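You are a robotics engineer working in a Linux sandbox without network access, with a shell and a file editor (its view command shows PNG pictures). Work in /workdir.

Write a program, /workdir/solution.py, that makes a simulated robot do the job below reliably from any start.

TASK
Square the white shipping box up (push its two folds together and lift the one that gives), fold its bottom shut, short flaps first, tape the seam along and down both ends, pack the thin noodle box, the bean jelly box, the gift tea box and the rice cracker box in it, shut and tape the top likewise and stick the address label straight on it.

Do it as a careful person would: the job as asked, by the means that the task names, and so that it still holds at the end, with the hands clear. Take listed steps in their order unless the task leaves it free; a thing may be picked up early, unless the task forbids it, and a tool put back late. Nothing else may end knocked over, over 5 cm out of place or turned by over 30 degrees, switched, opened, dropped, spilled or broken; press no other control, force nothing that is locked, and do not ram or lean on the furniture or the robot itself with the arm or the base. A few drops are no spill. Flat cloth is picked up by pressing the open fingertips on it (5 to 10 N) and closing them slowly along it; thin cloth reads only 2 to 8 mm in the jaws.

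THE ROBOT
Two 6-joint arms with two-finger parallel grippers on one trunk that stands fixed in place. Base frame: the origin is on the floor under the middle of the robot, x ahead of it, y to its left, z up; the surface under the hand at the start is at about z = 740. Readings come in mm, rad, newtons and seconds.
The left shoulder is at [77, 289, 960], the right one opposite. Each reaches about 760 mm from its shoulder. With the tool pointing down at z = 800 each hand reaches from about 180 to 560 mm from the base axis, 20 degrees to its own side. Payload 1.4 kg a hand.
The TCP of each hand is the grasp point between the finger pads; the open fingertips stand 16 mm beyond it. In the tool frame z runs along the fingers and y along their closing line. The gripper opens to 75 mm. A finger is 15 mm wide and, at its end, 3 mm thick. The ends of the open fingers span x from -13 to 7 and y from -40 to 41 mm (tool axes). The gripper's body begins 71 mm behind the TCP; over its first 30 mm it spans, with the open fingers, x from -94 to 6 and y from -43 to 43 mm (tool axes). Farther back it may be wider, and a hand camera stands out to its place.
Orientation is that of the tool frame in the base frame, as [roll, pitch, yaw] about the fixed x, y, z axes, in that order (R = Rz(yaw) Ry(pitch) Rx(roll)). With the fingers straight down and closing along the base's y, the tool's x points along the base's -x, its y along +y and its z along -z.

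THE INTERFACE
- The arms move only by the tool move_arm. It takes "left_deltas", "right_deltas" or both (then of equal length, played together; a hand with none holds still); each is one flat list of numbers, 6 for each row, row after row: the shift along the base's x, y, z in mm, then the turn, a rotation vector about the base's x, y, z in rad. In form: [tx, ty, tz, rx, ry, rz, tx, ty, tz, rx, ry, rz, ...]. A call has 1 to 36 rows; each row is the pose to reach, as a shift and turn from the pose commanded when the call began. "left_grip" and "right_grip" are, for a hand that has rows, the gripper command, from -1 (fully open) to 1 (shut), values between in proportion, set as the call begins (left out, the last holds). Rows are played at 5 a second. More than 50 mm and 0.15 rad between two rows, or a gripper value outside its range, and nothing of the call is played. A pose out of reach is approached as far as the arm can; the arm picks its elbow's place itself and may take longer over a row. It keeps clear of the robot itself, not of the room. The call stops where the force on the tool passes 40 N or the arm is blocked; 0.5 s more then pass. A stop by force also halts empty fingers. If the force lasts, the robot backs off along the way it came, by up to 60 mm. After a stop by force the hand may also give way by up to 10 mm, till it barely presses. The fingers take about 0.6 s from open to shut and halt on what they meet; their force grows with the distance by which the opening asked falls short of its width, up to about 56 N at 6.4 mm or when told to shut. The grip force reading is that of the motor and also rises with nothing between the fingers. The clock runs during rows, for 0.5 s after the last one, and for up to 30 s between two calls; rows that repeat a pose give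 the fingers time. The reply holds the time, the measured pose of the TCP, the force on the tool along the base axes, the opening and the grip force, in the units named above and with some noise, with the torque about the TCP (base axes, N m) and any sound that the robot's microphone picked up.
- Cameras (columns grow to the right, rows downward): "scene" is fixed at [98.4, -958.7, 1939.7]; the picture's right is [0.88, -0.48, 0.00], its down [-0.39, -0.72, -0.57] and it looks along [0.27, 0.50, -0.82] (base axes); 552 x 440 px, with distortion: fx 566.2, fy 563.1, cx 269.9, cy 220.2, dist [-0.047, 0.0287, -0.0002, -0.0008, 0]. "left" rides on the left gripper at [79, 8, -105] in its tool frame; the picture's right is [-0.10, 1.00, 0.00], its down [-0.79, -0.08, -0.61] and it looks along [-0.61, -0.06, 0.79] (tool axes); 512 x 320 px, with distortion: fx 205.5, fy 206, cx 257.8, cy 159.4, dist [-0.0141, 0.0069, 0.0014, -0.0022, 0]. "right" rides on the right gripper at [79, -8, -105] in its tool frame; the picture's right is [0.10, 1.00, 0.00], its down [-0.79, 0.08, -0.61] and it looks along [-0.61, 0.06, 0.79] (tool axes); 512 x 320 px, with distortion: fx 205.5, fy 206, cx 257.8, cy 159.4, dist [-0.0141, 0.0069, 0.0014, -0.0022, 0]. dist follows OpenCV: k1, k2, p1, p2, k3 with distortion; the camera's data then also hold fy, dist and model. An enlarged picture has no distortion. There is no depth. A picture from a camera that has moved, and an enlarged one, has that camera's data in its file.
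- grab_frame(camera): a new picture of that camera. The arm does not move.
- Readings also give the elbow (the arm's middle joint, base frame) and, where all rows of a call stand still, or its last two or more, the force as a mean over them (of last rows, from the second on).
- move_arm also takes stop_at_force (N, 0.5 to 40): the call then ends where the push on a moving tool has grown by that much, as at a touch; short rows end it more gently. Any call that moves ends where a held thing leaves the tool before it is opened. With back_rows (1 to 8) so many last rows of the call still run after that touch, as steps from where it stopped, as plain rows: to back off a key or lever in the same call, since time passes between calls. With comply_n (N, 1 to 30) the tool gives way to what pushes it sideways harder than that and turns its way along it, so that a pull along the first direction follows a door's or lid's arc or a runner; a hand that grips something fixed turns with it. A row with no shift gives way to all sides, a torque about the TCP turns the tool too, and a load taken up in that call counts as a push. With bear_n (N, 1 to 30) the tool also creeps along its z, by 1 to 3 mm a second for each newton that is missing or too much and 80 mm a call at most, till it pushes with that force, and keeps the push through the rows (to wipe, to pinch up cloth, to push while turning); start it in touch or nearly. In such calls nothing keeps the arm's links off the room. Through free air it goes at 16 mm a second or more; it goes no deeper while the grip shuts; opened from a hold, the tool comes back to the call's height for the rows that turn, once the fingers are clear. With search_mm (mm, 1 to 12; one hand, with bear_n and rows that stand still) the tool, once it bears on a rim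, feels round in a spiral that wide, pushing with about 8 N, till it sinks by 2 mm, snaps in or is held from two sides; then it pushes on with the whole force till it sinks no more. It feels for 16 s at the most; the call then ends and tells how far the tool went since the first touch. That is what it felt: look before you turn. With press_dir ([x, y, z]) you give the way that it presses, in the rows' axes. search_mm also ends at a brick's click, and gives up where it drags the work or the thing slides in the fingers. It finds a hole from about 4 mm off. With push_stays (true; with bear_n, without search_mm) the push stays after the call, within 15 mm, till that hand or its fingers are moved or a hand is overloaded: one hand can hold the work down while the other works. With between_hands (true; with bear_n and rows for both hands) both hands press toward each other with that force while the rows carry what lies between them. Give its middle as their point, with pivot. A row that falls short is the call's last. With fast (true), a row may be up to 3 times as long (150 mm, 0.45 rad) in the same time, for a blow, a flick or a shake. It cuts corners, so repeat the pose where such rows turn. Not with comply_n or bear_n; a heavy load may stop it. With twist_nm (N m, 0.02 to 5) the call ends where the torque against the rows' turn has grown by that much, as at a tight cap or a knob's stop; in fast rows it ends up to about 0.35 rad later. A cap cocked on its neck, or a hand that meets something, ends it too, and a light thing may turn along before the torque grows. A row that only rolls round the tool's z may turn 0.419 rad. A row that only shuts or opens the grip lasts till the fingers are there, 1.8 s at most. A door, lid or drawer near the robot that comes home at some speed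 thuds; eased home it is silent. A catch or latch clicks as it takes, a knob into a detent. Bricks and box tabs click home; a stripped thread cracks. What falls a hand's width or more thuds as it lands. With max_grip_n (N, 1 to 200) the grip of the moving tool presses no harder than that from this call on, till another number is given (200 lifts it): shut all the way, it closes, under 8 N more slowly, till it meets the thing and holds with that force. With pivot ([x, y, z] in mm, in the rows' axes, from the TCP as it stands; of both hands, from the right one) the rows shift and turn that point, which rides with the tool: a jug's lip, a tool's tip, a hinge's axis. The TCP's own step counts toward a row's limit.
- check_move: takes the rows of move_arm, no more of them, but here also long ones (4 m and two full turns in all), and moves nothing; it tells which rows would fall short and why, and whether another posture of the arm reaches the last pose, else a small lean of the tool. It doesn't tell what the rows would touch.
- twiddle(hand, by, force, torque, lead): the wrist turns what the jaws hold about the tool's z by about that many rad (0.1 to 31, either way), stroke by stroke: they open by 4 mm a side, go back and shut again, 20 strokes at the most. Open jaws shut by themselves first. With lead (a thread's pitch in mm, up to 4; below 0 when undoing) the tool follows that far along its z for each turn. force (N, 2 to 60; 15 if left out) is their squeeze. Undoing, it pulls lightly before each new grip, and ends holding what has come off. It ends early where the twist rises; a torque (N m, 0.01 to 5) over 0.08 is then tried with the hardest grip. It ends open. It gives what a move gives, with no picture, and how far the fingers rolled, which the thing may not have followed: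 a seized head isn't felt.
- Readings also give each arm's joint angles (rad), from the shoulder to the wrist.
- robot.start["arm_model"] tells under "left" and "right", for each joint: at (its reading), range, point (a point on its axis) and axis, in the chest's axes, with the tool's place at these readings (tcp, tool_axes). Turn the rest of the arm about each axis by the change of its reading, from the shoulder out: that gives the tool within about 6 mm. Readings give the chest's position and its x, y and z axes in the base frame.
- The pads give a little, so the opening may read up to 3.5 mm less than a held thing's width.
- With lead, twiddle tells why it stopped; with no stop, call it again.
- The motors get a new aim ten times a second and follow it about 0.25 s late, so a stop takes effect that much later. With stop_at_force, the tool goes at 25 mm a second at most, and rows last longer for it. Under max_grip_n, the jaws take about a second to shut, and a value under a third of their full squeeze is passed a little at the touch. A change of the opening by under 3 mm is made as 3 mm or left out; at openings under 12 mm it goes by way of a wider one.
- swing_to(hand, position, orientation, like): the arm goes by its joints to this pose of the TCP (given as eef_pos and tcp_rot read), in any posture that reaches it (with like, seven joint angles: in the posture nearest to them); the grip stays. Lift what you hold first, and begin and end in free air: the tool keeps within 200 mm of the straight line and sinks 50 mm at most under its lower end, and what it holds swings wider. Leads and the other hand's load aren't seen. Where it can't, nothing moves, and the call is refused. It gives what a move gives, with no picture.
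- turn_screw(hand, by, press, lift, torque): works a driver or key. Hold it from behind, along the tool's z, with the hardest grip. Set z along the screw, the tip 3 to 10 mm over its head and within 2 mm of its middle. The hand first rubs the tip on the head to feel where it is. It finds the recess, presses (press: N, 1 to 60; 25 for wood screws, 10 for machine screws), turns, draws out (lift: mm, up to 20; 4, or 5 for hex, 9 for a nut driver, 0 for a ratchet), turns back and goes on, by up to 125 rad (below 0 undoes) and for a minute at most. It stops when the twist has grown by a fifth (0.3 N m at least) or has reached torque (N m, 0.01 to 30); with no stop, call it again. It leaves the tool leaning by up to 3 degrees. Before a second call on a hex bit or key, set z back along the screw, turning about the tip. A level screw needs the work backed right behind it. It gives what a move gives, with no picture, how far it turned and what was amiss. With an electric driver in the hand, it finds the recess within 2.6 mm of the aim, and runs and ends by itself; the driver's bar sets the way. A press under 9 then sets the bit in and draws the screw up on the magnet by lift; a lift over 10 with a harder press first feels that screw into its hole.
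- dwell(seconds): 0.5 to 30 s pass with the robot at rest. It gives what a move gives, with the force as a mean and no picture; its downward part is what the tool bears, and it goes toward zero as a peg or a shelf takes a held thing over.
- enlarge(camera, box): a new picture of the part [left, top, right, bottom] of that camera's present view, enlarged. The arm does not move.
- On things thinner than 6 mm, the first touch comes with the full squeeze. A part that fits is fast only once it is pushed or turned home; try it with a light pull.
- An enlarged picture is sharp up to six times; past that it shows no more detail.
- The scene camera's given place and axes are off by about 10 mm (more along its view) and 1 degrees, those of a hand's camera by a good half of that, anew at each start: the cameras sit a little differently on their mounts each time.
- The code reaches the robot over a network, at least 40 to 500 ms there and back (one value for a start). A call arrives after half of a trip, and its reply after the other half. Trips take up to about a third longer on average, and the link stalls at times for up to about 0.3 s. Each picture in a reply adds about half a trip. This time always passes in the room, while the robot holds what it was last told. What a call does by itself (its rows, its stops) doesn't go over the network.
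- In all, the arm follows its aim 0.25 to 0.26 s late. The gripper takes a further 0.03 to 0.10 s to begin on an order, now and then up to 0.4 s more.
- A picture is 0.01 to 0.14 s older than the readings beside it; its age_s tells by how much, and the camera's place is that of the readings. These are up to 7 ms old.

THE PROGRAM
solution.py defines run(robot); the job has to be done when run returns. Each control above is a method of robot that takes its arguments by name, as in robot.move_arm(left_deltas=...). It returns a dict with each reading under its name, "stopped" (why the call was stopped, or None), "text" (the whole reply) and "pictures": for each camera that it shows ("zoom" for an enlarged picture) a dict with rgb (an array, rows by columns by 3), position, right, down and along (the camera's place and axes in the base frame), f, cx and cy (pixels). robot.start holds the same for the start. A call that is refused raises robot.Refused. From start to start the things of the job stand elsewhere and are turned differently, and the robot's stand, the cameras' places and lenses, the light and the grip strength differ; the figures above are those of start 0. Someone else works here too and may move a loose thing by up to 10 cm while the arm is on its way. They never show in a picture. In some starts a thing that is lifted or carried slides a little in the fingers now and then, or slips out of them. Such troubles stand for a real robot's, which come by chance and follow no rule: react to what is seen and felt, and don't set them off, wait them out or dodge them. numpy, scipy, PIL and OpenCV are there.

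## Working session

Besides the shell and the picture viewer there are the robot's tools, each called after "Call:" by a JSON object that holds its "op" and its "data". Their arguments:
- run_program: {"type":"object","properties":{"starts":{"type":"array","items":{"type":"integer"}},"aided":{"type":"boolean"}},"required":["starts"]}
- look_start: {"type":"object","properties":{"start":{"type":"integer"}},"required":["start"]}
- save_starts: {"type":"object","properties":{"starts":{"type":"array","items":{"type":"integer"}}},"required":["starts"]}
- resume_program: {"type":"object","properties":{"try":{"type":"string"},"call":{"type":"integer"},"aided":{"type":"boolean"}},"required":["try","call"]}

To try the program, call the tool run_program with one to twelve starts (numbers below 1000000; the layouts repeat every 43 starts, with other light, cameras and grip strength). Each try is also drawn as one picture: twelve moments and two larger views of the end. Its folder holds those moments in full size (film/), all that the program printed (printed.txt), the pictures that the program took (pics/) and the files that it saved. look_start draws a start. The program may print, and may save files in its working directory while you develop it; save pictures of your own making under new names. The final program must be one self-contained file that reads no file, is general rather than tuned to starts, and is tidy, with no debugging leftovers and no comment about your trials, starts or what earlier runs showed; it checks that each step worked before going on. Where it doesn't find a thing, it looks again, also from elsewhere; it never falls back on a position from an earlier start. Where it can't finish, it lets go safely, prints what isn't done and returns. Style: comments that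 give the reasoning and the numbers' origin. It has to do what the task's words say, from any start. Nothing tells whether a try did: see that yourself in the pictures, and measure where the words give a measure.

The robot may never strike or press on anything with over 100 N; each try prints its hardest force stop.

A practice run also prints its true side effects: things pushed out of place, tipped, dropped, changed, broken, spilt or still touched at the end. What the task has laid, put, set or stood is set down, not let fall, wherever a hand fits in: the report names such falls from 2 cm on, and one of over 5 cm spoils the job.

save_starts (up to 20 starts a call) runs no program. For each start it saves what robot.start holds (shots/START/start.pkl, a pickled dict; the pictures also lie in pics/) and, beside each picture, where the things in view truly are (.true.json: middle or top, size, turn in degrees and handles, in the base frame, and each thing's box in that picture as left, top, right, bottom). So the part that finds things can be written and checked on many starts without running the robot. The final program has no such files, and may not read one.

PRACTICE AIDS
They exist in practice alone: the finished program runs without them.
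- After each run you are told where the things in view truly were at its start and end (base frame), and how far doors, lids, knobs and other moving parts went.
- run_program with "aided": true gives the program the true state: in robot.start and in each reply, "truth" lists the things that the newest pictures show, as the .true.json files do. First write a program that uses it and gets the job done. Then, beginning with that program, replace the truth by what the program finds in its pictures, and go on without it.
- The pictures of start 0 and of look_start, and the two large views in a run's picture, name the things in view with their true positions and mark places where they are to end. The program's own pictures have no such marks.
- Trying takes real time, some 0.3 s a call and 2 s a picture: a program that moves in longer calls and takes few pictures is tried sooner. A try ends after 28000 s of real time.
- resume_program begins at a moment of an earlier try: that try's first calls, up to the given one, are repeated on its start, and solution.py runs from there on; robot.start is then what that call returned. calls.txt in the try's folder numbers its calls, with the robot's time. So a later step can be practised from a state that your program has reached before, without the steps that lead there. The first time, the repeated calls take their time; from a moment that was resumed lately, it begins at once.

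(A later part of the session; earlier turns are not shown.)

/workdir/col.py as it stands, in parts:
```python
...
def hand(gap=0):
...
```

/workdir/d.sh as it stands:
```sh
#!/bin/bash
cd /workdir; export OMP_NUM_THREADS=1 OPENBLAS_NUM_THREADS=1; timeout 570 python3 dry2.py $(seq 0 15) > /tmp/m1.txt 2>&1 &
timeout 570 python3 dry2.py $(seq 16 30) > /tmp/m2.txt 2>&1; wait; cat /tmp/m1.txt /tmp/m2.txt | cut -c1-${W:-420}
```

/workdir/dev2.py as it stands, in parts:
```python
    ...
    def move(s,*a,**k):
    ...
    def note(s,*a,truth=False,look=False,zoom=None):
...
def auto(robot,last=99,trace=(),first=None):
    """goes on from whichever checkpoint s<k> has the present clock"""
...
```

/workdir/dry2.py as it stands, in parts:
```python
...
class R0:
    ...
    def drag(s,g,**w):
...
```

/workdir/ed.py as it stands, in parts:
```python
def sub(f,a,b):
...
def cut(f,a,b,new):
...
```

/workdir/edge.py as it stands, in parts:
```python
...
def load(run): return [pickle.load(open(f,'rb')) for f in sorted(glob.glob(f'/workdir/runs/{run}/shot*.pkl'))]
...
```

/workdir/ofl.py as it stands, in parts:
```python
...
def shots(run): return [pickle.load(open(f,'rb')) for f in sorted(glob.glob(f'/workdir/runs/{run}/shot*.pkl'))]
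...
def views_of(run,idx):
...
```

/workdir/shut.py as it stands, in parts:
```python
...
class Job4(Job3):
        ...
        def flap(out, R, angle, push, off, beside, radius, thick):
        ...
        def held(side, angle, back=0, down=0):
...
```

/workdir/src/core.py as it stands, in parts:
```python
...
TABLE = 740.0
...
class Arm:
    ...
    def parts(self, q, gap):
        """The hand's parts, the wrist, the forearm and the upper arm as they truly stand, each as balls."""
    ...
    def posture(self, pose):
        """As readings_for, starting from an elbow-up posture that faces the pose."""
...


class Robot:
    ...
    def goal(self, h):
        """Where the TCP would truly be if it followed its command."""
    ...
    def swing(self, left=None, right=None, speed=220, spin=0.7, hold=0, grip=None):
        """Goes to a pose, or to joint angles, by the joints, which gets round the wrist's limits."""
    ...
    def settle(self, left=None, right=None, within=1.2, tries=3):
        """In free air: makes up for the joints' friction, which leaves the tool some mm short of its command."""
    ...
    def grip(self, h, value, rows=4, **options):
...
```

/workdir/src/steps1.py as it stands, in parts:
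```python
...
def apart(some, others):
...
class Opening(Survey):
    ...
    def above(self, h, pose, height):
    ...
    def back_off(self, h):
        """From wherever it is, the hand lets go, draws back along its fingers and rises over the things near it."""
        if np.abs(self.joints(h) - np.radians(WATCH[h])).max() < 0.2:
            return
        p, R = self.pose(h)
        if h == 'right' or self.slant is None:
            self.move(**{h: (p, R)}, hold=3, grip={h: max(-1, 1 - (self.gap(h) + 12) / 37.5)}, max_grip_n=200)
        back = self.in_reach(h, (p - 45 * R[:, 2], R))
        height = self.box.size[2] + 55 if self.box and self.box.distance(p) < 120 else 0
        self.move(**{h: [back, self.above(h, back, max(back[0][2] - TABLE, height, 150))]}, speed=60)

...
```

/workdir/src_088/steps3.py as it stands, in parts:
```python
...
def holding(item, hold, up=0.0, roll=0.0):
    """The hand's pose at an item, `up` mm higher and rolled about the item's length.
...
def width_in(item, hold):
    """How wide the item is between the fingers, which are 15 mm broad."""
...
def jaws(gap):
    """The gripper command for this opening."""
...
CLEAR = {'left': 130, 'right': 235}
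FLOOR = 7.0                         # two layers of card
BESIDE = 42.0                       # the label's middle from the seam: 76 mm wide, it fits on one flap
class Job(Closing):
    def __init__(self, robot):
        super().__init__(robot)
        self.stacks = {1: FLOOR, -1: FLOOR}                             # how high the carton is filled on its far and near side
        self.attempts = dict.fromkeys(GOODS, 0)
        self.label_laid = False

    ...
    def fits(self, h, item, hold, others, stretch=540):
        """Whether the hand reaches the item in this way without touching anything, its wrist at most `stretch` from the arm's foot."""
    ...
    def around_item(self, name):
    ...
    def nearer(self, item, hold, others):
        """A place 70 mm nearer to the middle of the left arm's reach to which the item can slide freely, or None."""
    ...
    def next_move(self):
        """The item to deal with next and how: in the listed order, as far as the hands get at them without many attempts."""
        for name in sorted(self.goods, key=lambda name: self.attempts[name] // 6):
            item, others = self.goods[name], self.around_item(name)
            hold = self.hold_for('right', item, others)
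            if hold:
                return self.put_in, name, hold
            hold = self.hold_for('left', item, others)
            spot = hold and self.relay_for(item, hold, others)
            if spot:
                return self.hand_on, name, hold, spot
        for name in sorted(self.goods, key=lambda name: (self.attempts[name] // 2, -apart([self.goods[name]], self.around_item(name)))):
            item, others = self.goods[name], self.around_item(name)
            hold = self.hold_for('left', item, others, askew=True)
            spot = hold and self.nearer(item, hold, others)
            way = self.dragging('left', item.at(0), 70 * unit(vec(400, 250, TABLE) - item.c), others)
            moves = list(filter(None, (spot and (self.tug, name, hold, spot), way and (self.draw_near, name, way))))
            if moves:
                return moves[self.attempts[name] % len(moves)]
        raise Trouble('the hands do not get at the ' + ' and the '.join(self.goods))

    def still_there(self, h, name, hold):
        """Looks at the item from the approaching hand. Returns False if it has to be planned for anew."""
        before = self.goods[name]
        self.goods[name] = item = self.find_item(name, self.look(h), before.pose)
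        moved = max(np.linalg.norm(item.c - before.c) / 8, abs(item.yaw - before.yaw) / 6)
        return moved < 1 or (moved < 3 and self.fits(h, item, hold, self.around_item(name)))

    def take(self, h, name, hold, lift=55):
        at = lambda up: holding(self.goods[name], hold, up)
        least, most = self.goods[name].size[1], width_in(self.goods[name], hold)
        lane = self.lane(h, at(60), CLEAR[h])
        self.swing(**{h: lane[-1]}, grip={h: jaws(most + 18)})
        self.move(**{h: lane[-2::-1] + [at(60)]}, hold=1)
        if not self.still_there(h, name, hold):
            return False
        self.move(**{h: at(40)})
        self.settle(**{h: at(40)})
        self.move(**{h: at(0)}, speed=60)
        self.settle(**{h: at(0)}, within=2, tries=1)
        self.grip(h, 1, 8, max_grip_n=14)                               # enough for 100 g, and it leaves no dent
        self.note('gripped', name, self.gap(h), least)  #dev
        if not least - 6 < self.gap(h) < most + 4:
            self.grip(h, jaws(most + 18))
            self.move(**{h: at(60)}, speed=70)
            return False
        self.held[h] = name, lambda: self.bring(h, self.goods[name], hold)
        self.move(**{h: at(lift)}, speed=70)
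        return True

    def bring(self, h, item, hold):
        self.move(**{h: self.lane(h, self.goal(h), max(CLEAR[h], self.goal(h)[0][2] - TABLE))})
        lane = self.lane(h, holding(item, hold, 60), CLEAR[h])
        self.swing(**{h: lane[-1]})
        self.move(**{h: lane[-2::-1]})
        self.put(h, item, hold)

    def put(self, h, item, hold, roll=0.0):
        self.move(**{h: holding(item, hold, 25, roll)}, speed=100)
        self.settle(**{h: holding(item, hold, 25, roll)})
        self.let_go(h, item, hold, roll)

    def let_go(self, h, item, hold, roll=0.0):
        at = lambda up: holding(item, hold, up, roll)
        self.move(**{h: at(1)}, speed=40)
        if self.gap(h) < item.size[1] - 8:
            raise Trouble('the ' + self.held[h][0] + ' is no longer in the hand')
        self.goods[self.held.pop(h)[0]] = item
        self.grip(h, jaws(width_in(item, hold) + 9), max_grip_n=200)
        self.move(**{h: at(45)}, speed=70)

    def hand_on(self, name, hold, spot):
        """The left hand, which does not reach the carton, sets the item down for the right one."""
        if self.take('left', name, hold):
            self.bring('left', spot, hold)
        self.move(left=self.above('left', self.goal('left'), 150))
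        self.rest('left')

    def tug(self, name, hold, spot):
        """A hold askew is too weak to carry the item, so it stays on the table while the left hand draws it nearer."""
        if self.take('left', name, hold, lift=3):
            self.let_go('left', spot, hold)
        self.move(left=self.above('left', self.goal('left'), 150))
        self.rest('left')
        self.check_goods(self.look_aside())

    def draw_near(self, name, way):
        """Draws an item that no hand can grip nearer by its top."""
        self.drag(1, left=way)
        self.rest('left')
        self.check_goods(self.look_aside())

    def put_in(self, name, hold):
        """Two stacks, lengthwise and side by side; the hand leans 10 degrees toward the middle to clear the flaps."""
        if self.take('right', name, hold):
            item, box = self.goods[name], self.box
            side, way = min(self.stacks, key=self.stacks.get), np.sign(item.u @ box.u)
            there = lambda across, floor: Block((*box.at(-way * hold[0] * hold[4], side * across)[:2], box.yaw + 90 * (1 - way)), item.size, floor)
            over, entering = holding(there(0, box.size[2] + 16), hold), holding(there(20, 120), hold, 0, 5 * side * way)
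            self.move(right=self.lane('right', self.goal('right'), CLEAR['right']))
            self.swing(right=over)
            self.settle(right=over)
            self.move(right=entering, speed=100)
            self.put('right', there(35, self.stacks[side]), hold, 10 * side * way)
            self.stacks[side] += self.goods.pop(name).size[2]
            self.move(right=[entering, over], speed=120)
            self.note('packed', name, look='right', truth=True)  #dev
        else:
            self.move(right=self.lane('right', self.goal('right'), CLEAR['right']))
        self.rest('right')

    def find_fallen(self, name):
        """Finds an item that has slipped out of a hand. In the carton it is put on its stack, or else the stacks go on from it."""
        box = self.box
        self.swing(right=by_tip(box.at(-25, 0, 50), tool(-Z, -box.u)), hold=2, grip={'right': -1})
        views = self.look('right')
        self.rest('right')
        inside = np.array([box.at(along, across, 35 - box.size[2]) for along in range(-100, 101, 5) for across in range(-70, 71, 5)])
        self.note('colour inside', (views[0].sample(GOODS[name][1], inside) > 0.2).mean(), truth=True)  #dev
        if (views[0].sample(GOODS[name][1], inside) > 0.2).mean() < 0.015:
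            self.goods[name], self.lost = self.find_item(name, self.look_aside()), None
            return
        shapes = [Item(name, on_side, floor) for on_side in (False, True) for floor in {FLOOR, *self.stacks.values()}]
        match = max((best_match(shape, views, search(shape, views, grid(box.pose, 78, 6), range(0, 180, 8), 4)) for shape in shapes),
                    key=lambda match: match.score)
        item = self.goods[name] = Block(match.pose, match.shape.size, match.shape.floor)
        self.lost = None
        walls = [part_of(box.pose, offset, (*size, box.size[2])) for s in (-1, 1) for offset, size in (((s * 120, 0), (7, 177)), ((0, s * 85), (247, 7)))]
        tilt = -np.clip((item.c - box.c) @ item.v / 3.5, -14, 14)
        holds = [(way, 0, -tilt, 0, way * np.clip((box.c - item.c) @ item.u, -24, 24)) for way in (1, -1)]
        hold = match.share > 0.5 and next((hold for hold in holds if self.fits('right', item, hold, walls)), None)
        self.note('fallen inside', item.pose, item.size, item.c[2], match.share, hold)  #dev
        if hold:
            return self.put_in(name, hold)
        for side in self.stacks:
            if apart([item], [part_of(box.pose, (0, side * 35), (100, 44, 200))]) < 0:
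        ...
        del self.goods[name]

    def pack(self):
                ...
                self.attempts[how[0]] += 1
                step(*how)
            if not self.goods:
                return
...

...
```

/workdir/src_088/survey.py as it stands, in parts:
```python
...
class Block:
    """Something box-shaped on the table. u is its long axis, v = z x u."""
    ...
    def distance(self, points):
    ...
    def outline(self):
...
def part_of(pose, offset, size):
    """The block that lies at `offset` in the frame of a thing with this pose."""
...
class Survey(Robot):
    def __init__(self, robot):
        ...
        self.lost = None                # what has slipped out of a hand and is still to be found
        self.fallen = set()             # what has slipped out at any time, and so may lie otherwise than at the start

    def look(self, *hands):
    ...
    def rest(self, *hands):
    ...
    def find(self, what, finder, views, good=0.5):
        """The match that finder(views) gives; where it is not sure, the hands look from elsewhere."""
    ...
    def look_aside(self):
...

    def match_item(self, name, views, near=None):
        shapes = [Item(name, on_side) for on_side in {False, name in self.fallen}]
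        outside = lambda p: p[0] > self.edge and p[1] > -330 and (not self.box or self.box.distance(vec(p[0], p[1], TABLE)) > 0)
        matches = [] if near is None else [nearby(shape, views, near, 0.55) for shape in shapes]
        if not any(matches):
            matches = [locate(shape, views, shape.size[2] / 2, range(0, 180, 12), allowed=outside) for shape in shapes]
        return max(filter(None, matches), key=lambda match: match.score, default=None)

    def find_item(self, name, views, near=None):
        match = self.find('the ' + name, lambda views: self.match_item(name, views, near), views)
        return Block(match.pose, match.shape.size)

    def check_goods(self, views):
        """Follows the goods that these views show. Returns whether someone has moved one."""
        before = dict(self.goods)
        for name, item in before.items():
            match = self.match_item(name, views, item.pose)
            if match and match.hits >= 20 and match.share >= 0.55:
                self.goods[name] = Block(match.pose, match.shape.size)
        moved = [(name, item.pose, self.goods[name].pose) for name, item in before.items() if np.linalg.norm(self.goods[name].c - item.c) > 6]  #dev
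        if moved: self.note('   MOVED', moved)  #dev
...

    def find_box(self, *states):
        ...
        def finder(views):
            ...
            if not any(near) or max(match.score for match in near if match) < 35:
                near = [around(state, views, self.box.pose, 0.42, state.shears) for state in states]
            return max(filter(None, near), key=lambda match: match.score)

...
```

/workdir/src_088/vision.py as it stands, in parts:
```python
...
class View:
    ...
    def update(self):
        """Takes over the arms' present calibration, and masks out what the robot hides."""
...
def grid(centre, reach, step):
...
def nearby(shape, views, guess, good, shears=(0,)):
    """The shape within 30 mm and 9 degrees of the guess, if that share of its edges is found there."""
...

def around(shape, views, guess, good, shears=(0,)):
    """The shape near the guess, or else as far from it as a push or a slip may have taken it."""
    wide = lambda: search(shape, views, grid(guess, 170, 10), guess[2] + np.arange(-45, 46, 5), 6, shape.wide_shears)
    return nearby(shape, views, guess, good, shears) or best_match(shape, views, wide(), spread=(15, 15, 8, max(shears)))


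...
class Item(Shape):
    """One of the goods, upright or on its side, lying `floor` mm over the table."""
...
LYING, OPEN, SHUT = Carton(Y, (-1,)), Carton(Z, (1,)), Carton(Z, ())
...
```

```bash
cd /workdir && cat > t35.py <<'E'
import sys; sys.path.insert(0,'/workdir')
from dev2 import *
import pickle
J=Job.__new__(Job); J.__dict__.update(pickle.load(open(sys.argv[1],'rb')))
box=J.box; print(box.pose,box.size)
walls=[part_of(box.pose, offset, (*size, box.size[2]-(3 if k==0 else 0))) for s in (-1,1) for k,(offset,size) in enumerate((((s*121.75,0),(3.5,177)),((0,s*86.75),(247,3.5))))]
names=['left end','near','right end','far']
for name in ('bean jelly box','gift tea box'):
  for side in (-1,1):
    for yaw in (0,180):
      for roll in (10,):
        it=Block((*box.at(0,side*35)[:2],box.yaw+yaw),GOODS[name][0],7); way=1 if yaw==0 else -1
        pose=holding(it,(1,0,0,0,0),1,roll*side*way)
        q,room=J.arm['right'].posture(pose); parts=J.arm['right'].parts(q,it.size[1]+9)
        print(name,side,yaw,np.degrees(q).round(),' | '.join(f"{n}: "+' '.join(f'{(w.distance(p[:,:3])-p[:,3]).min():.0f}' for p in parts[2:7]) for n,w in zip(names,walls)))
E
python3 t35.py runs/089_start95/s7.ck; grep -a -h "let_go:172 r" runs/089_start*/moves.txt | cut -c1-130 | awk '{print}' | head -50
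```

```text
[ 399.5 -262.6  -92.1] [247.  177.  189.3]
bean jelly box -1 0 [ -1.  33. 113.  45.  89.  92.] left end: 113 135 19 129 148 | near: 26 44 58 76 89 | right end: 23 47 105 42 78 | far: 61 58 78 4 74
bean jelly box -1 180 [ 13.  35. 109.  46.  87. -74.] left end: 23 47 105 30 75 | near: 26 44 58 75 89 | right end: 113 135 19 139 151 | far: 61 58 78 5 75
bean jelly box 1 0 [ -1.  29. 119.  22.  89.  92.] left end: 113 135 19 130 148 | near: 61 58 78 76 74 | right end: 23 47 105 45 78 | far: 26 44 58 6 90
bean jelly box 1 180 [ 13.  31. 116.  24.  92. -74.] left end: 23 47 105 33 80 | near: 61 58 78 76 75 | right end: 113 135 19 139 146 | far: 26 44 58 7 90
gift tea box -1 0 [ -1.  32. 112.  47.  89.  92.] left end: 113 135 19 129 153 | near: 28 45 60 79 98 | right end: 23 47 105 43 86 | far: 59 59 76 4 81
gift tea box -1 180 [ 13.  34. 108.  48.  87. -74.] left end: 23 47 105 32 84 | near: 28 45 60 78 97 | right end: 113 135 19 140 157 | far: 59 58 76 6 82
gift tea box 1 0 [ -1.  27. 119.  24.  89.  92.] left end: 113 135 19 132 153 | near: 59 58 76 81 81 | right end: 23 47 105 48 86 | far: 28 46 60 14 99
gift tea box 1 180 [ 13.  29. 116.  26.  92. -74.] left end: 23 47 105 37 88 | near: 59 58 76 80 82 | right end: 113 135 19 141 151 | far: 28 46 60 15 98
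375 871.3 let_go:172 r tip=[ 433.8 -255.   763.4] d=[ 0.6 -1.4  2.2] F=[-0.4 -0.4  0.3] g=39.5 
426 959.9 let_go:172 r tip=[ 366.  -251.5  761.6] d=[ 0.4 -0.7  1.8] F=[-0.2 -0.7 -0.5] g=47.2 
473 1041.2 let_go:172 r tip=[ 369.8 -251.1  800.9] d=[ 0.4 -1.   0.8] F=[ 0.1 -0.6  0.1] g=51.4 
502 1089.8 let_go:172 r tip=[ 430.  -253.4  803. ] d=[-1.4 -0.8  0.9] F=[ 2.4 -0.5  0.7] g=51.4 
468 913.3 let_go:172 r tip=[ 466.2 -260.8  765.4] d=[-2.   0.3  3.5] F=[-1.1  0.4  2.6] g=39.4 
522 989.4 let_go:172 r tip=[ 419.4 -255.8  783.8] d=[15.4  3.6 10.4] F=[-1.5  0.   0.9] g=51.4 
576 1065.1 let_go:172 r tip=[ 464.6 -260.1  802.1] d=[-1.8  0.4 -0.2] F=[-2.1 -0.4  1.9] g=51.1 
661 1186.8 let_go:172 r tip=[ 401.2 -260.   799.8] d=[ 0.   0.  -0.4] F=[ 0.9 -0.5 -0.2] g=47.2 
425 804.6 let_go:172 r tip=[ 432.9 -232.6  762.6] d=[1.2 2.7 2.5] F=[-6.4 -1.1  1. ] g=47.5 
492 891.1 let_go:172 r tip=[ 366.9 -229.1  762.1] d=[1.4 2.6 0.8] F=[-0.2  0.1  0. ] g=39.5 
542 958.0 let_go:172 r tip=[ 430.8 -233.7  801.2] d=[-1.5  1.1  0.6] F=[ 2.3  0.8 -0.6] g=51.7 
589 1020.8 let_go:172 r tip=[ 369.1 -231.7  804.4] d=[-0.  -0.2  2.2] F=[-6.2 -1.1  1.1] g=52.1 
550 1068.2 let_go:172 r tip=[ 427.  -232.5  764.2] d=[-2.2 -0.5  3.3] F=[-1.3 -0.3  2.5] g=39.3 
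600 1149.2 let_go:172 r tip=[ 362.8 -230.1  761.1] d=[0.6 1.1 1.4] F=[-3.  -0.7  2. ] g=47.3 
649 1216.5 let_go:172 r tip=[ 366.  -230.2  799.6] d=[ 1.3  0.1 -0.5] F=[-0.1 -0.1  0.1] g=51.3 
701 1290.6 let_go:172 r tip=[ 428.6 -232.1  803.7] d=[-0.1 -0.9  1.4] F=[1.2 1.1 1.3] g=51.7 
400 770.5 let_go:172 r tip=[ 461.2 -247.9  763.1] d=[-1.6  1.3  1.1] F=[-4.  -1.7  0.6] g=39.4 
454 847.5 let_go:172 r tip=[ 414.3 -243.3  782.7] d=[15.8  4.1  9.5] F=[-0.7 -0.9  4.6] g=51.3 
504 919.1 let_go:172 r tip=[ 459.7 -248.5  803.2] d=[-1.6 -0.9  0.5] F=[ 1.   1.3 -1. ] g=51.9 
617 1089.6 let_go:172 r tip=[ 395.9 -248.9  798.5] d=[ 0.3 -0.  -1.4] F=[ 0.6  0.6 -1. ] g=47.3 
373 786.1 let_go:172 r tip=[ 433.6 -234.2  762.5] d=[1.1 0.8 2.2] F=[-0.9  0.1  0.1] g=47.2 
422 863.7 let_go:172 r tip=[ 366.5 -230.7  761.6] d=[ 1.   1.4 -0. ] F=[ 0.2 -0.2  0.4] g=39.6 
474 944.2 let_go:172 r tip=[ 429.8 -233.9  800.7] d=[-1.8  0.6  0.3] F=[ 0.1 -0.1 -0.7] g=51.1 
528 1025.0 let_go:172 r tip=[ 370.1 -229.7  807.5] d=[1.2 1.5 5.3] F=[0.9 0.4 1.9] g=51.8 
380 711.7 let_go:172 r tip=[ 433.7 -270.5  763. ] d=[2.6 1.1 3.5] F=[-0.5 -0.3 -0.2] g=47.5 
434 781.5 let_go:172 r tip=[ 390.1 -266.9  777.9] d=[25.3  3.9 18. ] F=[ 1.4 -0.3  4.1] g=39.5 
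462 818.5 let_go:172 r tip=[ 428.7 -273.4  799.6] d=[-0.9 -1.3 -0.4] F=[-0.6  0.4  0.5] g=51.5 
511 886.0 let_go:172 r tip=[ 368.5 -271.2  803.5] d=[1.6 1.3 1.9] F=[-2.1 -0.5  0.5] g=52.1 
371 743.4 let_go:172 r tip=[ 435.5 -233.3  762.1] d=[3.1 1.2 1.6] F=[-1.  -0.8  1. ] g=47.3 
422 812.9 let_go:172 r tip=[ 369.3 -233.3  761. ] d=[ 2.7  0.3 -0.4] F=[ 3.2  0.7 -2.1] g=39.4 
472 881.0 let_go:172 r tip=[ 433.3 -233.3  800.8] d=[-1.5  0.3  0.2] F=[ 5.   1.7 -1.2] g=51.3 
523 952.2 let_go:172 r tip=[ 372.6 -230.8  803.6] d=[1.4 0.6 1.3] F=[-0.3  0.7  0. ] g=51.7 
437 910.2 let_go:172 r tip=[ 436.1 -242.2  763.7] d=[0.8 0.8 3. ] F=[-3.1 -0.3  0. ] g=47.7 
482 982.3 let_go:172 r tip=[ 371.9 -240.2  774.4] d=[1.9 2.2 2.1] F=[ 1.1 -0.1  2.4] g=51.4 
533 1061.5 let_go:172 r tip=[ 433.4 -241.4  800.3] d=[-2.2  0.4 -0.4] F=[ 0.6 -0.1  0.8] g=52.5 
614 1193.6 let_go:172 r tip=[ 370.5 -241.2  800.3] d=[-0.   0.2 -1.2] F=[ 1.  -0.1 -0.7] g=39.6 
434 873.6 let_go:172 r tip=[ 451.8 -270.6  763. ] d=[1.7 0.5 2.7] F=[-6.   0.1  1.5] g=47.4 
461 914.5 let_go:172 r tip=[ 403.7 -272.3  783.1] d=[18.4 -1.2 11.2] F=[0.4 0.6 3.8] g=51.5 
511 991.9 let_go:172 r tip=[ 447.5 -270.   801.5] d=[-0.2  0.1  1.1] F=[1.1 0.9 0.9] g=51.8 
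596 1119.8 let_go:172 r tip=[ 384.2 -270.2  804.6] d=[ 1.  -0.2  3.4] F=[-4.6 -1.4  3. ] g=39.7 
435 1018.7 let_go:172 r tip=[ 434.7 -262.3  764.1] d=[1.6 0.8 3.8] F=[-1.1 -0.6  1.2] g=47.3 
492 1146.3 let_go:172 r tip=[ 385.4 -256.1  782.3] d=[16.9  4.5 10. ] F=[-2.3 -0.6  4.1] g=51.6 
561 1268.6 let_go:172 r tip=[ 375.1 -265.7  801.3] d=[ 1.6  0.8 28.6] F=[-3.4 -3.  15.9] g=52.6 
710 1672.5 let_go:172 r tip=[ 442.9 -266.4  791.6] d=[ 4.6 -1.   2.3] F=[0.5 0.1 0.4] g=39.6 /workdir/t35.py:4: DeprecationWarning: Pickle, copy, and deepcopy support will be removed from itertools in Python 3.14.
  J=Job.__new__(Job); J.__dict__.update(pickle.load(open(sys.argv[1],'rb')))
```

```bash
cd /workdir && cat ed.py && python3 - <<'E'
from ed import *
# --- survey: follow(), wider last search for the carton
sub('survey','''    def check_goods(self, views):
        """Follows the goods that these views show. Returns whether someone has moved one."""
        before = dict(self.goods)
        for name, item in before.items():
            match = self.match_item(name, views, item.pose)
            if match and match.hits >= 20 and match.share >= 0.55:
                self.goods[name] = Block(match.pose, match.shape.size)
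''','''    def follow(self, name, views):
        """Notes where these views show the item. Returns False if they do not."""
        match = self.match_item(name, views, self.goods[name].pose)
        self.note('   follow', name, match and (match.pose[:3], match.shape.size, match.hits, int(match.seen), round(match.score)))  #dev
        if match and match.hits >= 20 and match.share >= 0.5:
            self.goods[name] = Block(match.pose, match.shape.size)
            return True
        return False

    def check_goods(self, views):
        """Follows all the goods that these views show. Returns whether someone has moved one."""
        before = dict(self.goods)
        for name in before:
            self.follow(name, views)
''')
sub('survey','''    def find_item(self, name, views, near=None):
        match = self.find('the ' + name, lambda views: self.match_item(name, views, near), views)''','''    def find_item(self, name, views):
        match = self.find('the ' + name, lambda views: self.match_item(name, views), views)''')
sub('survey','''                near = [around(state, views, self.box.pose, 0.42, state.shears) for state in states]''','''                near = [around(state, views, self.box.pose, 0.42, state.shears, 170 if len(views) < 3 else 320) for state in states]''')
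sub('survey','''self.fallen = set()             # what has slipped out at any time, and so may lie otherwise than at the start''','''self.fallen = set()             # what has slipped out or been bumped at any time, and so may lie on another side''')
sub('vision','''def around(shape, views, guess, good, shears=(0,)):''','''def around(shape, views, guess, good, shears=(0,), reach=170):''')
sub('vision','''grid(guess, 170, 10), guess[2] + np.arange(-45, 46, 5), 6''','''grid(guess, reach, 6 + reach / 40), guess[2] + np.arange(-45, 46, 5), 6''')
# --- back_off
sub('steps1','''        height = self.box.size[2] + 55 if self.box and self.box.distance(p) < 120 else 0
        self.move(**{h: [back, self.above(h, back, max(back[0][2] - TABLE, height, 150))]}, speed=60)''','''        crosses = self.box and (self.box.distance(p) < 120 or SIDE[h] * (p[1] - self.box.c[1]) > 0)
        self.move(**{h: [back] + self.lane(h, back, max(back[0][2] - TABLE, self.box.size[2] + 55 if crosses else 0, 150))}, speed=60)''')
# --- packing
cut('steps3','    def still_there(self, h, name, hold):','    def bring(self, h, item, hold):','''    def still_there(self, h, name, hold):
        """Looks at the item from the approaching hand. Returns False if it has to be planned for anew."""
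        before = self.goods[name]
        if not self.follow(name, self.look(h)):
            self.fallen.add(name)
            return False
        item = self.goods[name]
        moved = max(np.linalg.norm(item.c - before.c) / 8, abs(item.yaw - before.yaw) / 6, np.abs(item.size - before.size).max())
        return moved < 1 or (moved < 3 and self.fits(h, item, hold, self.around_item(name)))

    def take(self, h, name, hold, lift=55):
        """Picks the item up. Returns False, the hand over its place, if it is not as expected."""
        at = lambda up: holding(self.goods[name], hold, up)
        least, most = self.goods[name].size[1], width_in(self.goods[name], hold)
        lane = self.lane(h, at(60), CLEAR[h])
        self.swing(**{h: lane[-1]}, grip={h: jaws(most + 18)})
        self.move(**{h: lane[-2::-1] + [at(60)]}, hold=1)
        if not self.still_there(h, name, hold):
            return False
        self.move(**{h: at(40)})
        self.settle(**{h: at(40)})
        if not self.still_there(h, name, hold):
            return False
        self.move(**{h: at(0)}, speed=60)
        if self.pose(h)[0][2] < at(11)[0][2]:                           # else a finger stands on it
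            self.settle(**{h: at(0)}, within=2, tries=1)
            self.grip(h, 1, 8, max_grip_n=14)                           # enough for 100 g, and it leaves no dent
        self.note('gripped', name, self.gap(h), least)  #dev
        if not least - 6 < self.gap(h) < most + 4:
            self.fallen.add(name)
            self.grip(h, jaws(most + 18))
            self.move(**{h: at(60)}, speed=70)
            return False
        self.held[h] = name, lambda: self.bring(h, self.goods[name], hold)
        self.move(**{h: at(lift)}, speed=70)
        return True

    def lies(self, name, item):
        """Notes where an item has come to lie. In the carton it is done with, and the stacks that it covers go on from it."""
        self.goods[name], box = item, self.box
        if box.distance(item.c) < 0:
            across = (self.goods.pop(name).outline() - box.c) @ box.v
            for side, (middle, _) in STACKS.items():
                if across.min() - 22 < middle < across.max() + 22:
                    self.stacks[side] = max(self.stacks[side], item.at(0)[2] - TABLE)

''')
sub('steps3','''        self.goods[self.held.pop(h)[0]] = item
''','''        self.lies(self.held.pop(h)[0], item)
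''')
cut('steps3','    def hand_on(self, name, hold, spot):','    def find_fallen(self, name):','''    def hand_on(self, name, hold, spot):
        """The left hand, which does not reach the carton, sets the item down for the right one."""
        taken = self.take('left', name, hold)
        if taken:
            self.bring('left', spot, hold)
        self.move(left=self.above('left', self.goal('left'), 150))
        self.rest('left')
        return taken

    def tug(self, name, hold, spot):
        """A hold askew is too weak to carry the item, so it stays on the table while the left hand draws it nearer."""
        if self.take('left', name, hold, lift=3):
            self.let_go('left', spot, hold)
        self.move(left=self.above('left', self.goal('left'), 150))
        self.rest('left')

    def draw_near(self, name, way):
        """Draws an item that no hand can grip nearer by its top."""
        self.drag(1, left=way)
        self.rest('left')

    def put_in(self, name, hold):
        """Sets the item on the lower of the two stacks."""
        taken = self.take('right', name, hold)
        if taken:
            item, box = self.goods[name], self.box
            side, way = min(self.stacks, key=self.stacks.get), np.sign(item.u @ box.u)
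            middle, roll = STACKS[side]
            there = lambda across, floor: Block((*box.at(-way * hold[0] * hold[4], across)[:2], box.yaw + 90 * (1 - way)), item.size, floor)
            over, entering = holding(there(0, box.size[2] + 16), hold), holding(there(0.6 * middle, 120), hold, 0, roll * way / 2)
            self.move(right=self.lane('right', self.goal('right'), CLEAR['right']))
            self.swing(right=over)
            self.settle(right=over)
            self.move(right=entering, speed=100)
            self.put('right', there(middle, self.stacks[side]), hold, roll * way)
            self.move(right=[entering, over], speed=120)
            self.note('packed', name, self.stacks, look='right', truth=True)  #dev
        else:
            self.move(right=self.lane('right', self.goal('right'), CLEAR['right']))
        self.rest('right')
        return taken

''')
sub('steps3','''        if hold:
            return self.put_in(name, hold)
        for side in self.stacks:
            if apart([item], [part_of(box.pose, (0, side * 35), (100, 44, 200))]) < 0:
                self.stacks[side] = max(self.stacks[side], item.at(0)[2] - TABLE)
        del self.goods[name]
''','''        if not (hold and self.put_in(name, hold)):
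            self.lies(name, item)
''')
sub('steps3','''                step(*how)
''','''                if not step(*how):                                      # unless it was set down, only a look tells where it lies
                    self.check_goods(self.look_aside())
''')
sub('steps3','''FLOOR = 7.0 ''','''# Two stacks, lengthwise and side by side: how far from the carton's middle, and how far the hand leans toward it so that the
# fingers clear the wall. Over the near stack it leans less, or the wrist's motor would come down on the far flap.
STACKS = {'far': (35, 10), 'near': (-31, -5)}
FLOOR = 7.0 ''')
sub('steps3','''        self.stacks = {1: FLOOR, -1: FLOOR}                             # how high the carton is filled on its far and near side
''','''        self.stacks = dict.fromkeys(STACKS, FLOOR)                      # how high the carton is filled on either side
''')
E
sed -n '/def find_fallen/,/def pack/p' src/steps3.py; grep -n "stacks" dev2.py dry2.py; grep -n "find_item\|match_item\|still_there\|check_goods" dry2.py
```

```text
def sub(f,a,b):
    f='/workdir/'+(f if '.' in f else f'src/{f}.py'); s=open(f).read(); assert a in s,(f,a); open(f,'w').write(s.replace(a,b))
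def cut(f,a,b,new):
    f='/workdir/'+(f if '.' in f else f'src/{f}.py'); s=open(f).read(); i=s.index(a); j=s.index(b,i) if b else len(s); open(f,'w').write(s[:i]+new+s[j:])
    def find_fallen(self, name):
        """Finds an item that has slipped out of a hand. In the carton it is put on its stack, or else the stacks go on from it."""
        box = self.box
        self.swing(right=by_tip(box.at(-25, 0, 50), tool(-Z, -box.u)), hold=2, grip={'right': -1})
        views = self.look('right')
        self.rest('right')
        inside = np.array([box.at(along, across, 35 - box.size[2]) for along in range(-100, 101, 5) for across in range(-70, 71, 5)])
        self.note('colour inside', (views[0].sample(GOODS[name][1], inside) > 0.2).mean(), truth=True)  #dev
        if (views[0].sample(GOODS[name][1], inside) > 0.2).mean() < 0.015:
            self.goods[name], self.lost = self.find_item(name, self.look_aside()), None
            return
        shapes = [Item(name, on_side, floor) for on_side in (False, True) for floor in {FLOOR, *self.stacks.values()}]
        match = max((best_match(shape, views, search(shape, views, grid(box.pose, 78, 6), range(0, 180, 8), 4)) for shape in shapes),
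                    key=lambda match: match.score)
        item = self.goods[name] = Block(match.pose, match.shape.size, match.shape.floor)
        self.lost = None
        walls = [part_of(box.pose, offset, (*size, box.size[2])) for s in (-1, 1) for offset, size in (((s * 120, 0), (7, 177)), ((0, s * 85), (247, 7)))]
        tilt = -np.clip((item.c - box.c) @ item.v / 3.5, -14, 14)
        holds = [(way, 0, -tilt, 0, way * np.clip((box.c - item.c) @ item.u, -24, 24)) for way in (1, -1)]
        hold = match.share > 0.5 and next((hold for hold in holds if self.fits('right', item, hold, walls)), None)
        self.note('fallen inside', item.pose, item.size, item.c[2], match.share, hold)  #dev
        if not (hold and self.put_in(name, hold)):
            self.lies(name, item)

    def pack(self):
dev2.py:15:            s.__dict__.update(attempts=dict.fromkeys(GOODS,0),unsure=set(),aims=cycle((0,5,-5)),box=None,slant=None,label_laid=False,held={},lost=None,fallen=set(),stacks={1:7.,-1:7.}); s.__dict__.update(pickle.load(open(state,'rb'))); s.robot=robot
65:    C.find_gun=lambda s,v,near=None:near; C.find_label=C.find_gun; C.find_item=lambda s,n,v,near:s.goods[n]; C.check_goods=lambda *a:None
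```

```bash
cd /workdir && python3 - <<'E'
from ed import *
sub('survey','''    def match_item(self, name, views, near=None):
        shapes = [Item(name, on_side) for on_side in {False, name in self.fallen}]
''','''    def match_item(self, name, views, near=None):
        sides = {False, name in self.fallen}
''')
sub('survey','''        matches = [] if near is None else [nearby(shape, views, near, 0.55) for shape in shapes]
        if not any(matches):
''','''        matches = [nearby(Item(name, side, near.c[2] - TABLE), views, near.pose, 0.55) for side in sides] if near else []
        if not any(matches):
            shapes = [Item(name, side) for side in sides]
''')
sub('survey','''self.match_item(name, views, self.goods[name].pose)''','''self.match_item(name, views, self.goods[name])''')
sub('survey','''            self.goods[name] = Block(match.pose, match.shape.size)
            return True''','''            self.goods[name] = Block(match.pose, match.shape.size, match.shape.floor)
            return True''')
sub('dev2.py',"stacks={1:7.,-1:7.}); s.__dict__.update(pickle.load(open(state,'rb'))); s.robot=robot","stacks={1:7.,-1:7.}); s.__dict__.update(pickle.load(open(state,'rb'))); s.robot=robot; s.stacks={{1:'far',-1:'near'}.get(k,k):v for k,v in s.stacks.items()}")
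sub('dry2.py',"C.check_goods=lambda *a:None","C.check_goods=lambda *a:None; C.follow=lambda *a:True")
E
sed -n '/^class Shape/,/^def cuboid/p' src/vision.py; cat ofl.py | head -30; sed -n 55,100p dry2.py
```

```text
class Shape:
    """A thing's edges as points in its own frame, whose origin lies `floor` mm over the table.

    An edge is (start, end, normal of one face, normal of the other, direction into the thing). It is seen where
    just one of the faces looks at the camera, and there the channel rises into the thing."""
    wide_shears = (0,)

    def __init__(self, channel, edges, step, leans=1, floor=0.0):
        self.channel, self.leans, self.floor, rows = channel, leans, floor, []
        for a, b, *directions in np.array(edges, float):
            n = max(1, round(np.linalg.norm(b - a) / step))
            rows += [(a + (b - a) * (k + 0.5) / n, unit(b - a), *directions) for k in range(n)]
        self.rows = np.array(rows).transpose(1, 0, 2)

    def at(self, pose):
        """pose: x, y, yaw and, if given, shear, height, roll and pitch (mm, degrees)."""
        x, y, yaw, shear, height, roll, pitch = np.r_[pose, np.zeros(7 - len(pose))]
        frame = np.eye(3)
        frame[[0, self.leans], self.leans] = sind(shear), cosd(shear)
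        frame = turn(Z, yaw) @ turn(X, roll) @ turn(Y, pitch) @ frame
        points, along, inward = self.rows[[0, 1, 4]] @ frame.T
        return points + vec(x, y, TABLE + self.floor + height), along, inward, self.rows[2:4] @ np.linalg.inv(frame)


def cuboid(size, foot=(0, 0, 0)):
"""offline helpers for src modules"""
import sys,pickle,glob; sys.path.insert(0,'/workdir/src')
from vision import *
np.set_printoptions(precision=1,suppress=True,linewidth=220)
def start(n): return pickle.load(open(f'/workdir/shots/{n}/start.pkl','rb'))
def mkarms(S): return {h:Arm(S['arm_model'][h],np.array(S['chest position'])) for h in HANDS}
def mkview(pic,h,st,arms): return View(pic,h,arms,{k:np.array(st[k+'_joint angles'])[Arm.JOINTS] for k in HANDS},{k:st[k+'_finger_gap'] for k in HANDS})
def shots(run): return [pickle.load(open(f,'rb')) for f in sorted(glob.glob(f'/workdir/runs/{run}/shot*.pkl'))]
def draw(view,items=(),k=1,tag=''):
    im=np.uint8(np.clip(view.rgb,0,255))[...,::-1].copy(); im[~view.clear]=im[~view.clear]*0.6+[0,0,50]
    im=cv2.resize(im,None,fx=k,fy=k,interpolation=cv2.INTER_CUBIC)
    for shape,pose in items:
        px,n,seen=view.outline(*shape.at(pose))
        for p in px[seen]: cv2.circle(im,tuple(np.int32(((p+.5)*k-.5)*4)),4,(0,0,255),-1,cv2.LINE_AA,2)
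    im=im[::-1,::-1].copy(); cv2.putText(im,tag,(3,14),0,0.5,(0,255,255),1); return im
def sheet(ims,cols=3,name='a'):
    ims=list(ims)
    while len(ims)%cols: ims.append(ims[0]*0)
    cv2.imwrite(f'/workdir/v/{name}.png',np.vstack([np.hstack(ims[i:i+cols]) for i in range(0,len(ims),cols)]))
def views_of(run,idx):
    P=shots(run); arms=mkarms(pickle.load(open(f'/workdir/runs/{run}/s0.ck','rb'))['now'] if 0 else start(0)); V=[]
    ck=sorted(glob.glob(f'/workdir/runs/{run}/*.ck'))[0]; import steps3; arms=pickle.load(open(ck,'rb'))['arm']
    for i in idx:
        p=P[i]
        for h in HANDS: arms[h].error=p['error'][h]; arms[h].load=p['load'][h]
        V.append(mkview(p,p['cam'],p['state'],arms))
    return V
        if s.collide:
            for k in list(range(0,max(len(t) for t in tracks.values()),2))+[999]:
                P={h:s.arm[h].parts(tracks[h][min(k,len(tracks[h])-1)][0] if h in tracks else s.aim[h],s.gap(h)) for h in HANDS}
                far=lambda A,B:(np.linalg.norm(A[:,None,:3]-B[:,:3],axis=2)-A[:,3:]-B[:,3]).min()
                d=far(np.vstack(P['left'])[::3],np.vstack(P['right'])[::3])
                if d<0: rec('arm',d)
                d=min(far(np.vstack(P[a][5:]),np.vstack(P[b][3:4]+P[b][5:])) for a,b in (HANDS,HANDS[::-1]))
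                if d<60: rec('ARM',d)
    C.play=play; C.look=lambda s,*a:[]; C.save=lambda *a:None; b.current=None; b.collide=True
    C.note=lambda s,*a,**k:verbose and print('  ',*a)
    C.find_gun=lambda s,v,near=None:near; C.find_label=C.find_gun; C.find_item=lambda s,n,v,near:s.goods[n]; C.check_goods=lambda *a:None; C.follow=lambda *a:True
    C.find_flat=lambda s,*a:s.flat; C.find=lambda s,*a:s.box; C.follow_box=lambda *a:1
    import steps3,types
    steps3.search=lambda *a:0; steps3.best_match=lambda *a,**k:types.SimpleNamespace(pose=np.r_[b.box.at(50,42)[:2],b.box.yaw],hits=30,seen=30)
    t0=C.tumble
    def tu(s,*a): t0(s,*a); s.state={TUBE:STANDING,BOTTOM_UP:LYING,LYING:OPEN}[s.state]
    C.tumble=tu; b.state=TUBE; b.strips=0
    def tp(s): s.strips+=1; return [(0,0,0,0),(1,1,0,0),(0,0,1,1),(1,1,1,1)][(s.strips-1)%4]
    C.taped=tp; C.lid_is_flat=lambda *a:True
    def fb(s,*states):
        if s.state not in states: s.state=states[0]
        state=s.state; s.box=Block(s.box.pose,state.size); s.shear=0
        if state is TUBE and not hasattr(s,'again'): s.shear=15; s.again=1
        if state is STANDING and not hasattr(s,'once'): s.box=Block(s.box.pose+[65,0,3],state.size); s.once=1
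        return state
    C.find_box=fb
    d0,n0=C.drag,C.next_move
    def drag(s,g,**w):
        d0(s,g,**w); sh={h:(x[4][0]-x[3][0])[:2] for h,x in w.items()}; s.plan+=str(len(w))
        if len(w)==2:
            p0={h:(x[3][0]+TIP*x[3][1][:,2])[:2] for h,x in w.items()}; p={h:p0[h]+sh[h] for h in w}; yaw=s.flat[2]+wrap(heading(p['right']-p['left'])-heading(p0['right']-p0['left']))
            s.flat=np.r_[(p['right']+p['left'])/2-85*turn(Z,yaw)[:2,0],yaw]
        elif 'right' in w: s.flat=s.flat+[*sh['right'],0]
        else: i=s.goods[s.current]; s.goods[s.current]=Block(i.pose+[*sh['left'],0],i.size)
    def nm(s): r=n0(s); s.current=r[1]; s.plan+=r[0].__name__[0]+r[1].split()[1][0]+' '; return r
    b.plan=''; C.drag,C.next_move=drag,nm; b.rest(); b.time=0
    return b
def go(b,which=None):
    for k,(name,step) in enumerate(b.steps()):
        if k and (which is None or k in which):
            try: step()
            except Trouble as e: return f'{name}: {e} '+' '.join(f'{f.name}:{f.lineno}' for f in traceback.extract_tb(e.__traceback__) if 'steps' in f.filename)
    return 'ok'
if __name__=='__main__':
    for n in [int(a) for a in sys.argv[1:] if a!='v'] or range(20):
        b=make(n,'v' in sys.argv); t=time.time(); r=go(b,os.environ.get('UPTO') and range(int(os.environ['UPTO'])+1))
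```

```bash
cd /workdir && cat > t36.py <<'E'
import warnings; warnings.simplefilter('ignore')
from ofl import *
import steps3,time
from steps3 import *
P=shots('089_start109'); idx=[i for i,p in enumerate(P) if 387<=p['call']<=399 and p['cam']!='scene']; print([(P[i]['call'],P[i]['cam']) for i in idx])
V=views_of('089_start109',idx)[-6:]
t=time.time(); m=around(OPEN,V,vec(402,-232,-92),0.42,(0,),320); print(m.pose,m.hits,m.seen,m.score,time.time()-t)
J=Job.__new__(Job); J.__dict__.update(pickle.load(open('runs/089_start109/s7.ck','rb'))); J.note=lambda *a,**k:print(*a)
J.box=Block(m.pose,OPEN.size); J.fallen={'thin noodle box'}; J.goods['thin noodle box']=Block((359,-23,0),(140,48,28)); J.check_goods(V)
E
python3 t36.py; (W=1 ./d.sh 2>&1 | grep -v " ok " | head -20)
```

```text
[(388, 'left'), (389, 'right'), (391, 'left'), (393, 'left'), (396, 'right'), (398, 'right')]
[ 431.3 -486.4 -108.7    0.     0.     0.     0. ] 238 451 65.72682495117189 14.065871477127075
   follow thin noodle box (array([277.2,   2.2, 155.8]), (140, 28, 48), 92, 123, 54)
   follow bean jelly box (array([314.8, 230.7,  32.7]), (130, 40, 30), 44, 111, 7)
   follow gift tea box (array([324.2,  56.4, 180. ]), (100, 52, 40), 91, 157, 43)
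   follow rice cracker box (array([317.6, 139.2, 177.1]), (90, 54, 40), 76, 142, 30)
   MOVED [('thin noodle box', array([359., -23.,   0.]), array([277.2,   2.2, 155.8]))]
0
1
2
3
4
5
6
7
8
9
1
1
1
1
1
1
1
1
1
1
```

```bash
cd /workdir && cat d.sh; ./d.sh 2>&1 | grep -v " ok " | head -20; grep -a checkpoint runs/089_start109/log.txt runs/089_start95/log.txt runs/089_start49/log.txt | grep s7; sed -n '/^def auto/,$p' dev2.py
```

```text
#!/bin/bash
cd /workdir; export OMP_NUM_THREADS=1 OPENBLAS_NUM_THREADS=1; timeout 570 python3 dry2.py $(seq 0 15) > /tmp/m1.txt 2>&1 &
timeout 570 python3 dry2.py $(seq 16 30) > /tmp/m2.txt 2>&1; wait; cat /tmp/m1.txt /tmp/m2.txt | cut -c1-${W:-420}
runs/089_start109/log.txt:## checkpoint s7 call 315 t 625.4
runs/089_start95/log.txt:## checkpoint s7 call 377 t 908.8
runs/089_start49/log.txt:## checkpoint s7 call 316 t 691.7
def auto(robot,last=99,trace=(),first=None):
    """goes on from whichever checkpoint s<k> has the present clock"""
    if robot.start['clock']<1: return go(robot,None,0,last,trace)
    for f in sorted(glob.glob('/workdir/runs/*/s*.ck'),reverse=True):
        n=pickle.load(open(f,'rb'))['now']
        if abs(n['clock']-robot.start['clock'])<3 and all(np.abs(np.subtract(n[h+'_joint angles'],robot.start[h+'_joint angles'])).max()<0.006 for h in HANDS) and abs(n['chest position'][0]-robot.start['chest position'][0])<0.5:
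            log('from',f); return go(robot,f[len('/workdir/runs/'):-3],first if first is not None else int(os.path.basename(f)[1:-3])+1,last,trace)
    log('no checkpoint')
def go(robot,ck=None,first=0,last=99,trace=()):
    """runs the steps first..last; ck = checkpoint file of an earlier try"""
    b=dev(Job)(robot,ck and f'/workdir/runs/{ck}.ck'); b.trace=trace
    for k,(name,step) in enumerate(b.steps()):
        if first<=k<=last:
            log('==',k,name)
            try: ok=b.attempt(name,step)
            except Exception as e: log('CRASH',repr(e)[:200],' '.join(f'{f.name}:{f.lineno}' for f in traceback.extract_tb(e.__traceback__) if '/src/' in f.filename)); ok=False
            if not ok: log('GAVE UP'); return b
            b.save(f's{k}')
    log('DONE'); return b
def resumed(robot,run):
    """the checkpoint of that run whose clock is the present one"""
    for f in glob.glob(f'/workdir/runs/{run}/*.ck'):
        if abs(pickle.load(open(f,'rb'))['now']['clock']-robot.start['clock'])<3: return f[len('/workdir/runs/'):-3]
```

```bash
cd /workdir && cat > solution.py <<'E'
import sys; sys.path.insert(0,'/workdir')
from dev2 import *
def run(robot): auto(robot,8)
E
```

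```text
(no output)
```

Call:
{"op": "resume_program", "data": {"try": "089_start109", "call": 315, "aided": true}}

```text
start 109: the program ran to its end; ended at 1192 s after 374 calls; force stops 0; side effects: none; picture: runs/090_start109/film.png
truly, at the start (base frame, mm): white shipping box middle [390.0, -215.0, 742.0], turned -90.0 degrees; thin noodle box middle [496.0, 188.0, 754.0], turned 54.0 degrees; white shipping box inside top [345.0, -215.0, 828.0], turned -90.0 degrees; bean jelly box middle [314.0, 222.0, 755.0], turned -149.0 degrees; gift tea box middle [320.0, 48.0, 760.0], turned -2.0 degrees; rice cracker box middle [315.0, 130.0, 760.0], turned 1.0 degrees; address label middle [525.0, 0.0, 815.0], turned -90.0 degrees; white shipping box left bottom flap middle [300.0, -180.0, 749.0], turned to 0.0 degrees (shut 90.0, open 0.0); white shipping box front bottom flap middle [296.0, -215.0, 742.0], turned to 0.0 degrees (shut 90.0, open 0.0); white shipping box left wall middle [390.0, -180.0, 749.0], turned to 2.0 degrees (shut 90.0, open 0.0); label feeder middle [551.0, 0.0, 777.0], turned -90.0 degrees; white shipping box left top flap middle [480.0, -180.0, 749.0], turned to 0.0 degrees (shut 90.0, open 0.0); white shipping box front top flap middle [484.0, -215.0, 742.0], turned to 0.0 degrees (shut 90.0, open 0.0); white shipping box back bottom flap middle [296.0, -385.0, 752.0], turned to 0.0 degrees (shut 90.0, open 0.0); white shipping box back wall middle [390.0, -385.0, 752.0], turned to 178.0 degrees (shut 90.0, open 0.0); white shipping box right bottom flap middle [300.0, -420.0, 745.0], turned to -0.0 degrees (shut 90.0, open 0.0)
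truly, at the end (base frame, mm): white shipping box middle [302.0, -241.0, 792.0], turned 86.0 degrees; thin noodle box middle [421.0, -246.0, 801.0], turned 86.0 degrees; white shipping box inside top [389.0, -247.0, 748.0], turned 86.0 degrees; bean jelly box middle [359.0, -241.0, 762.0], turned -93.0 degrees; gift tea box middle [422.0, -245.0, 767.0], turned 87.0 degrees; rice cracker box middle [356.0, -239.0, 797.0], turned 87.0 degrees; address label middle [525.0, 0.0, 815.0], turned -90.0 degrees; white shipping box left top flap middle [381.0, -366.0, 882.0], turned to 1.2 degrees (shut 90.0, open 0.0); blue tape gun middle [286.0, -699.0, 769.0], turned 5.0 degrees; white shipping box left wall middle [381.0, -367.0, 792.0], turned to 89.1 degrees (shut 90.0, open 0.0); white shipping box front top flap middle [303.0, -241.0, 886.0], turned to 0.3 degrees (shut 90.0, open 0.0); white shipping box back top flap middle [475.0, -250.0, 886.0], turned to 0.6 degrees (shut 90.0, open 0.0); white shipping box left bottom flap middle [384.0, -324.0, 746.0], turned to 89.9 degrees (shut 90.0, open 0.0); white shipping box back wall middle [476.0, -250.0, 792.0], turned to 90.9 degrees (shut 90.0, open 0.0)
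truly, parts that move: white shipping box left bottom flap turns from 90 (shut) to 0 (open) degrees: 0 at the start, 0 to 105.4 on the way, 89.9 at the end; white shipping box front bottom flap turns from 90 (shut) to 0 (open) degrees: 0 at the start, -1 to 90.3 on the way, 90.2 at the end; white shipping box left wall turns from 90 (shut) to 0 (open) degrees: 2 at the start, 2 to 135 on the way, 89.1 at the end; white shipping box left top flap turns from 90 (shut) to 0 (open) degrees: 0 at the start, 0 to 1.3 on the way, 1.2 at the end; white shipping box front top flap turns from 90 (shut) to 0 (open) degrees: 0 at the start, -1.5 to 1.5 on the way, 0.3 at the end; white shipping box back bottom flap turns from 90 (shut) to 0 (open) degrees: 0 at the start, -0.1 to 90.3 on the way, 90.2 at the end; white shipping box back wall turns from 90 (shut) to 0 (open) degrees: 178 at the start, 45 to 178 on the way, 90.9 at the end; white shipping box right bottom flap turns from 90 (shut) to 0 (open) degrees: -0 at the start, -0 to 103.8 on the way, 89.9 at the end
Trouble with packing: stopped in row 5 (right hand): the held thing left the tool; the commanded pose is now the measured one
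```

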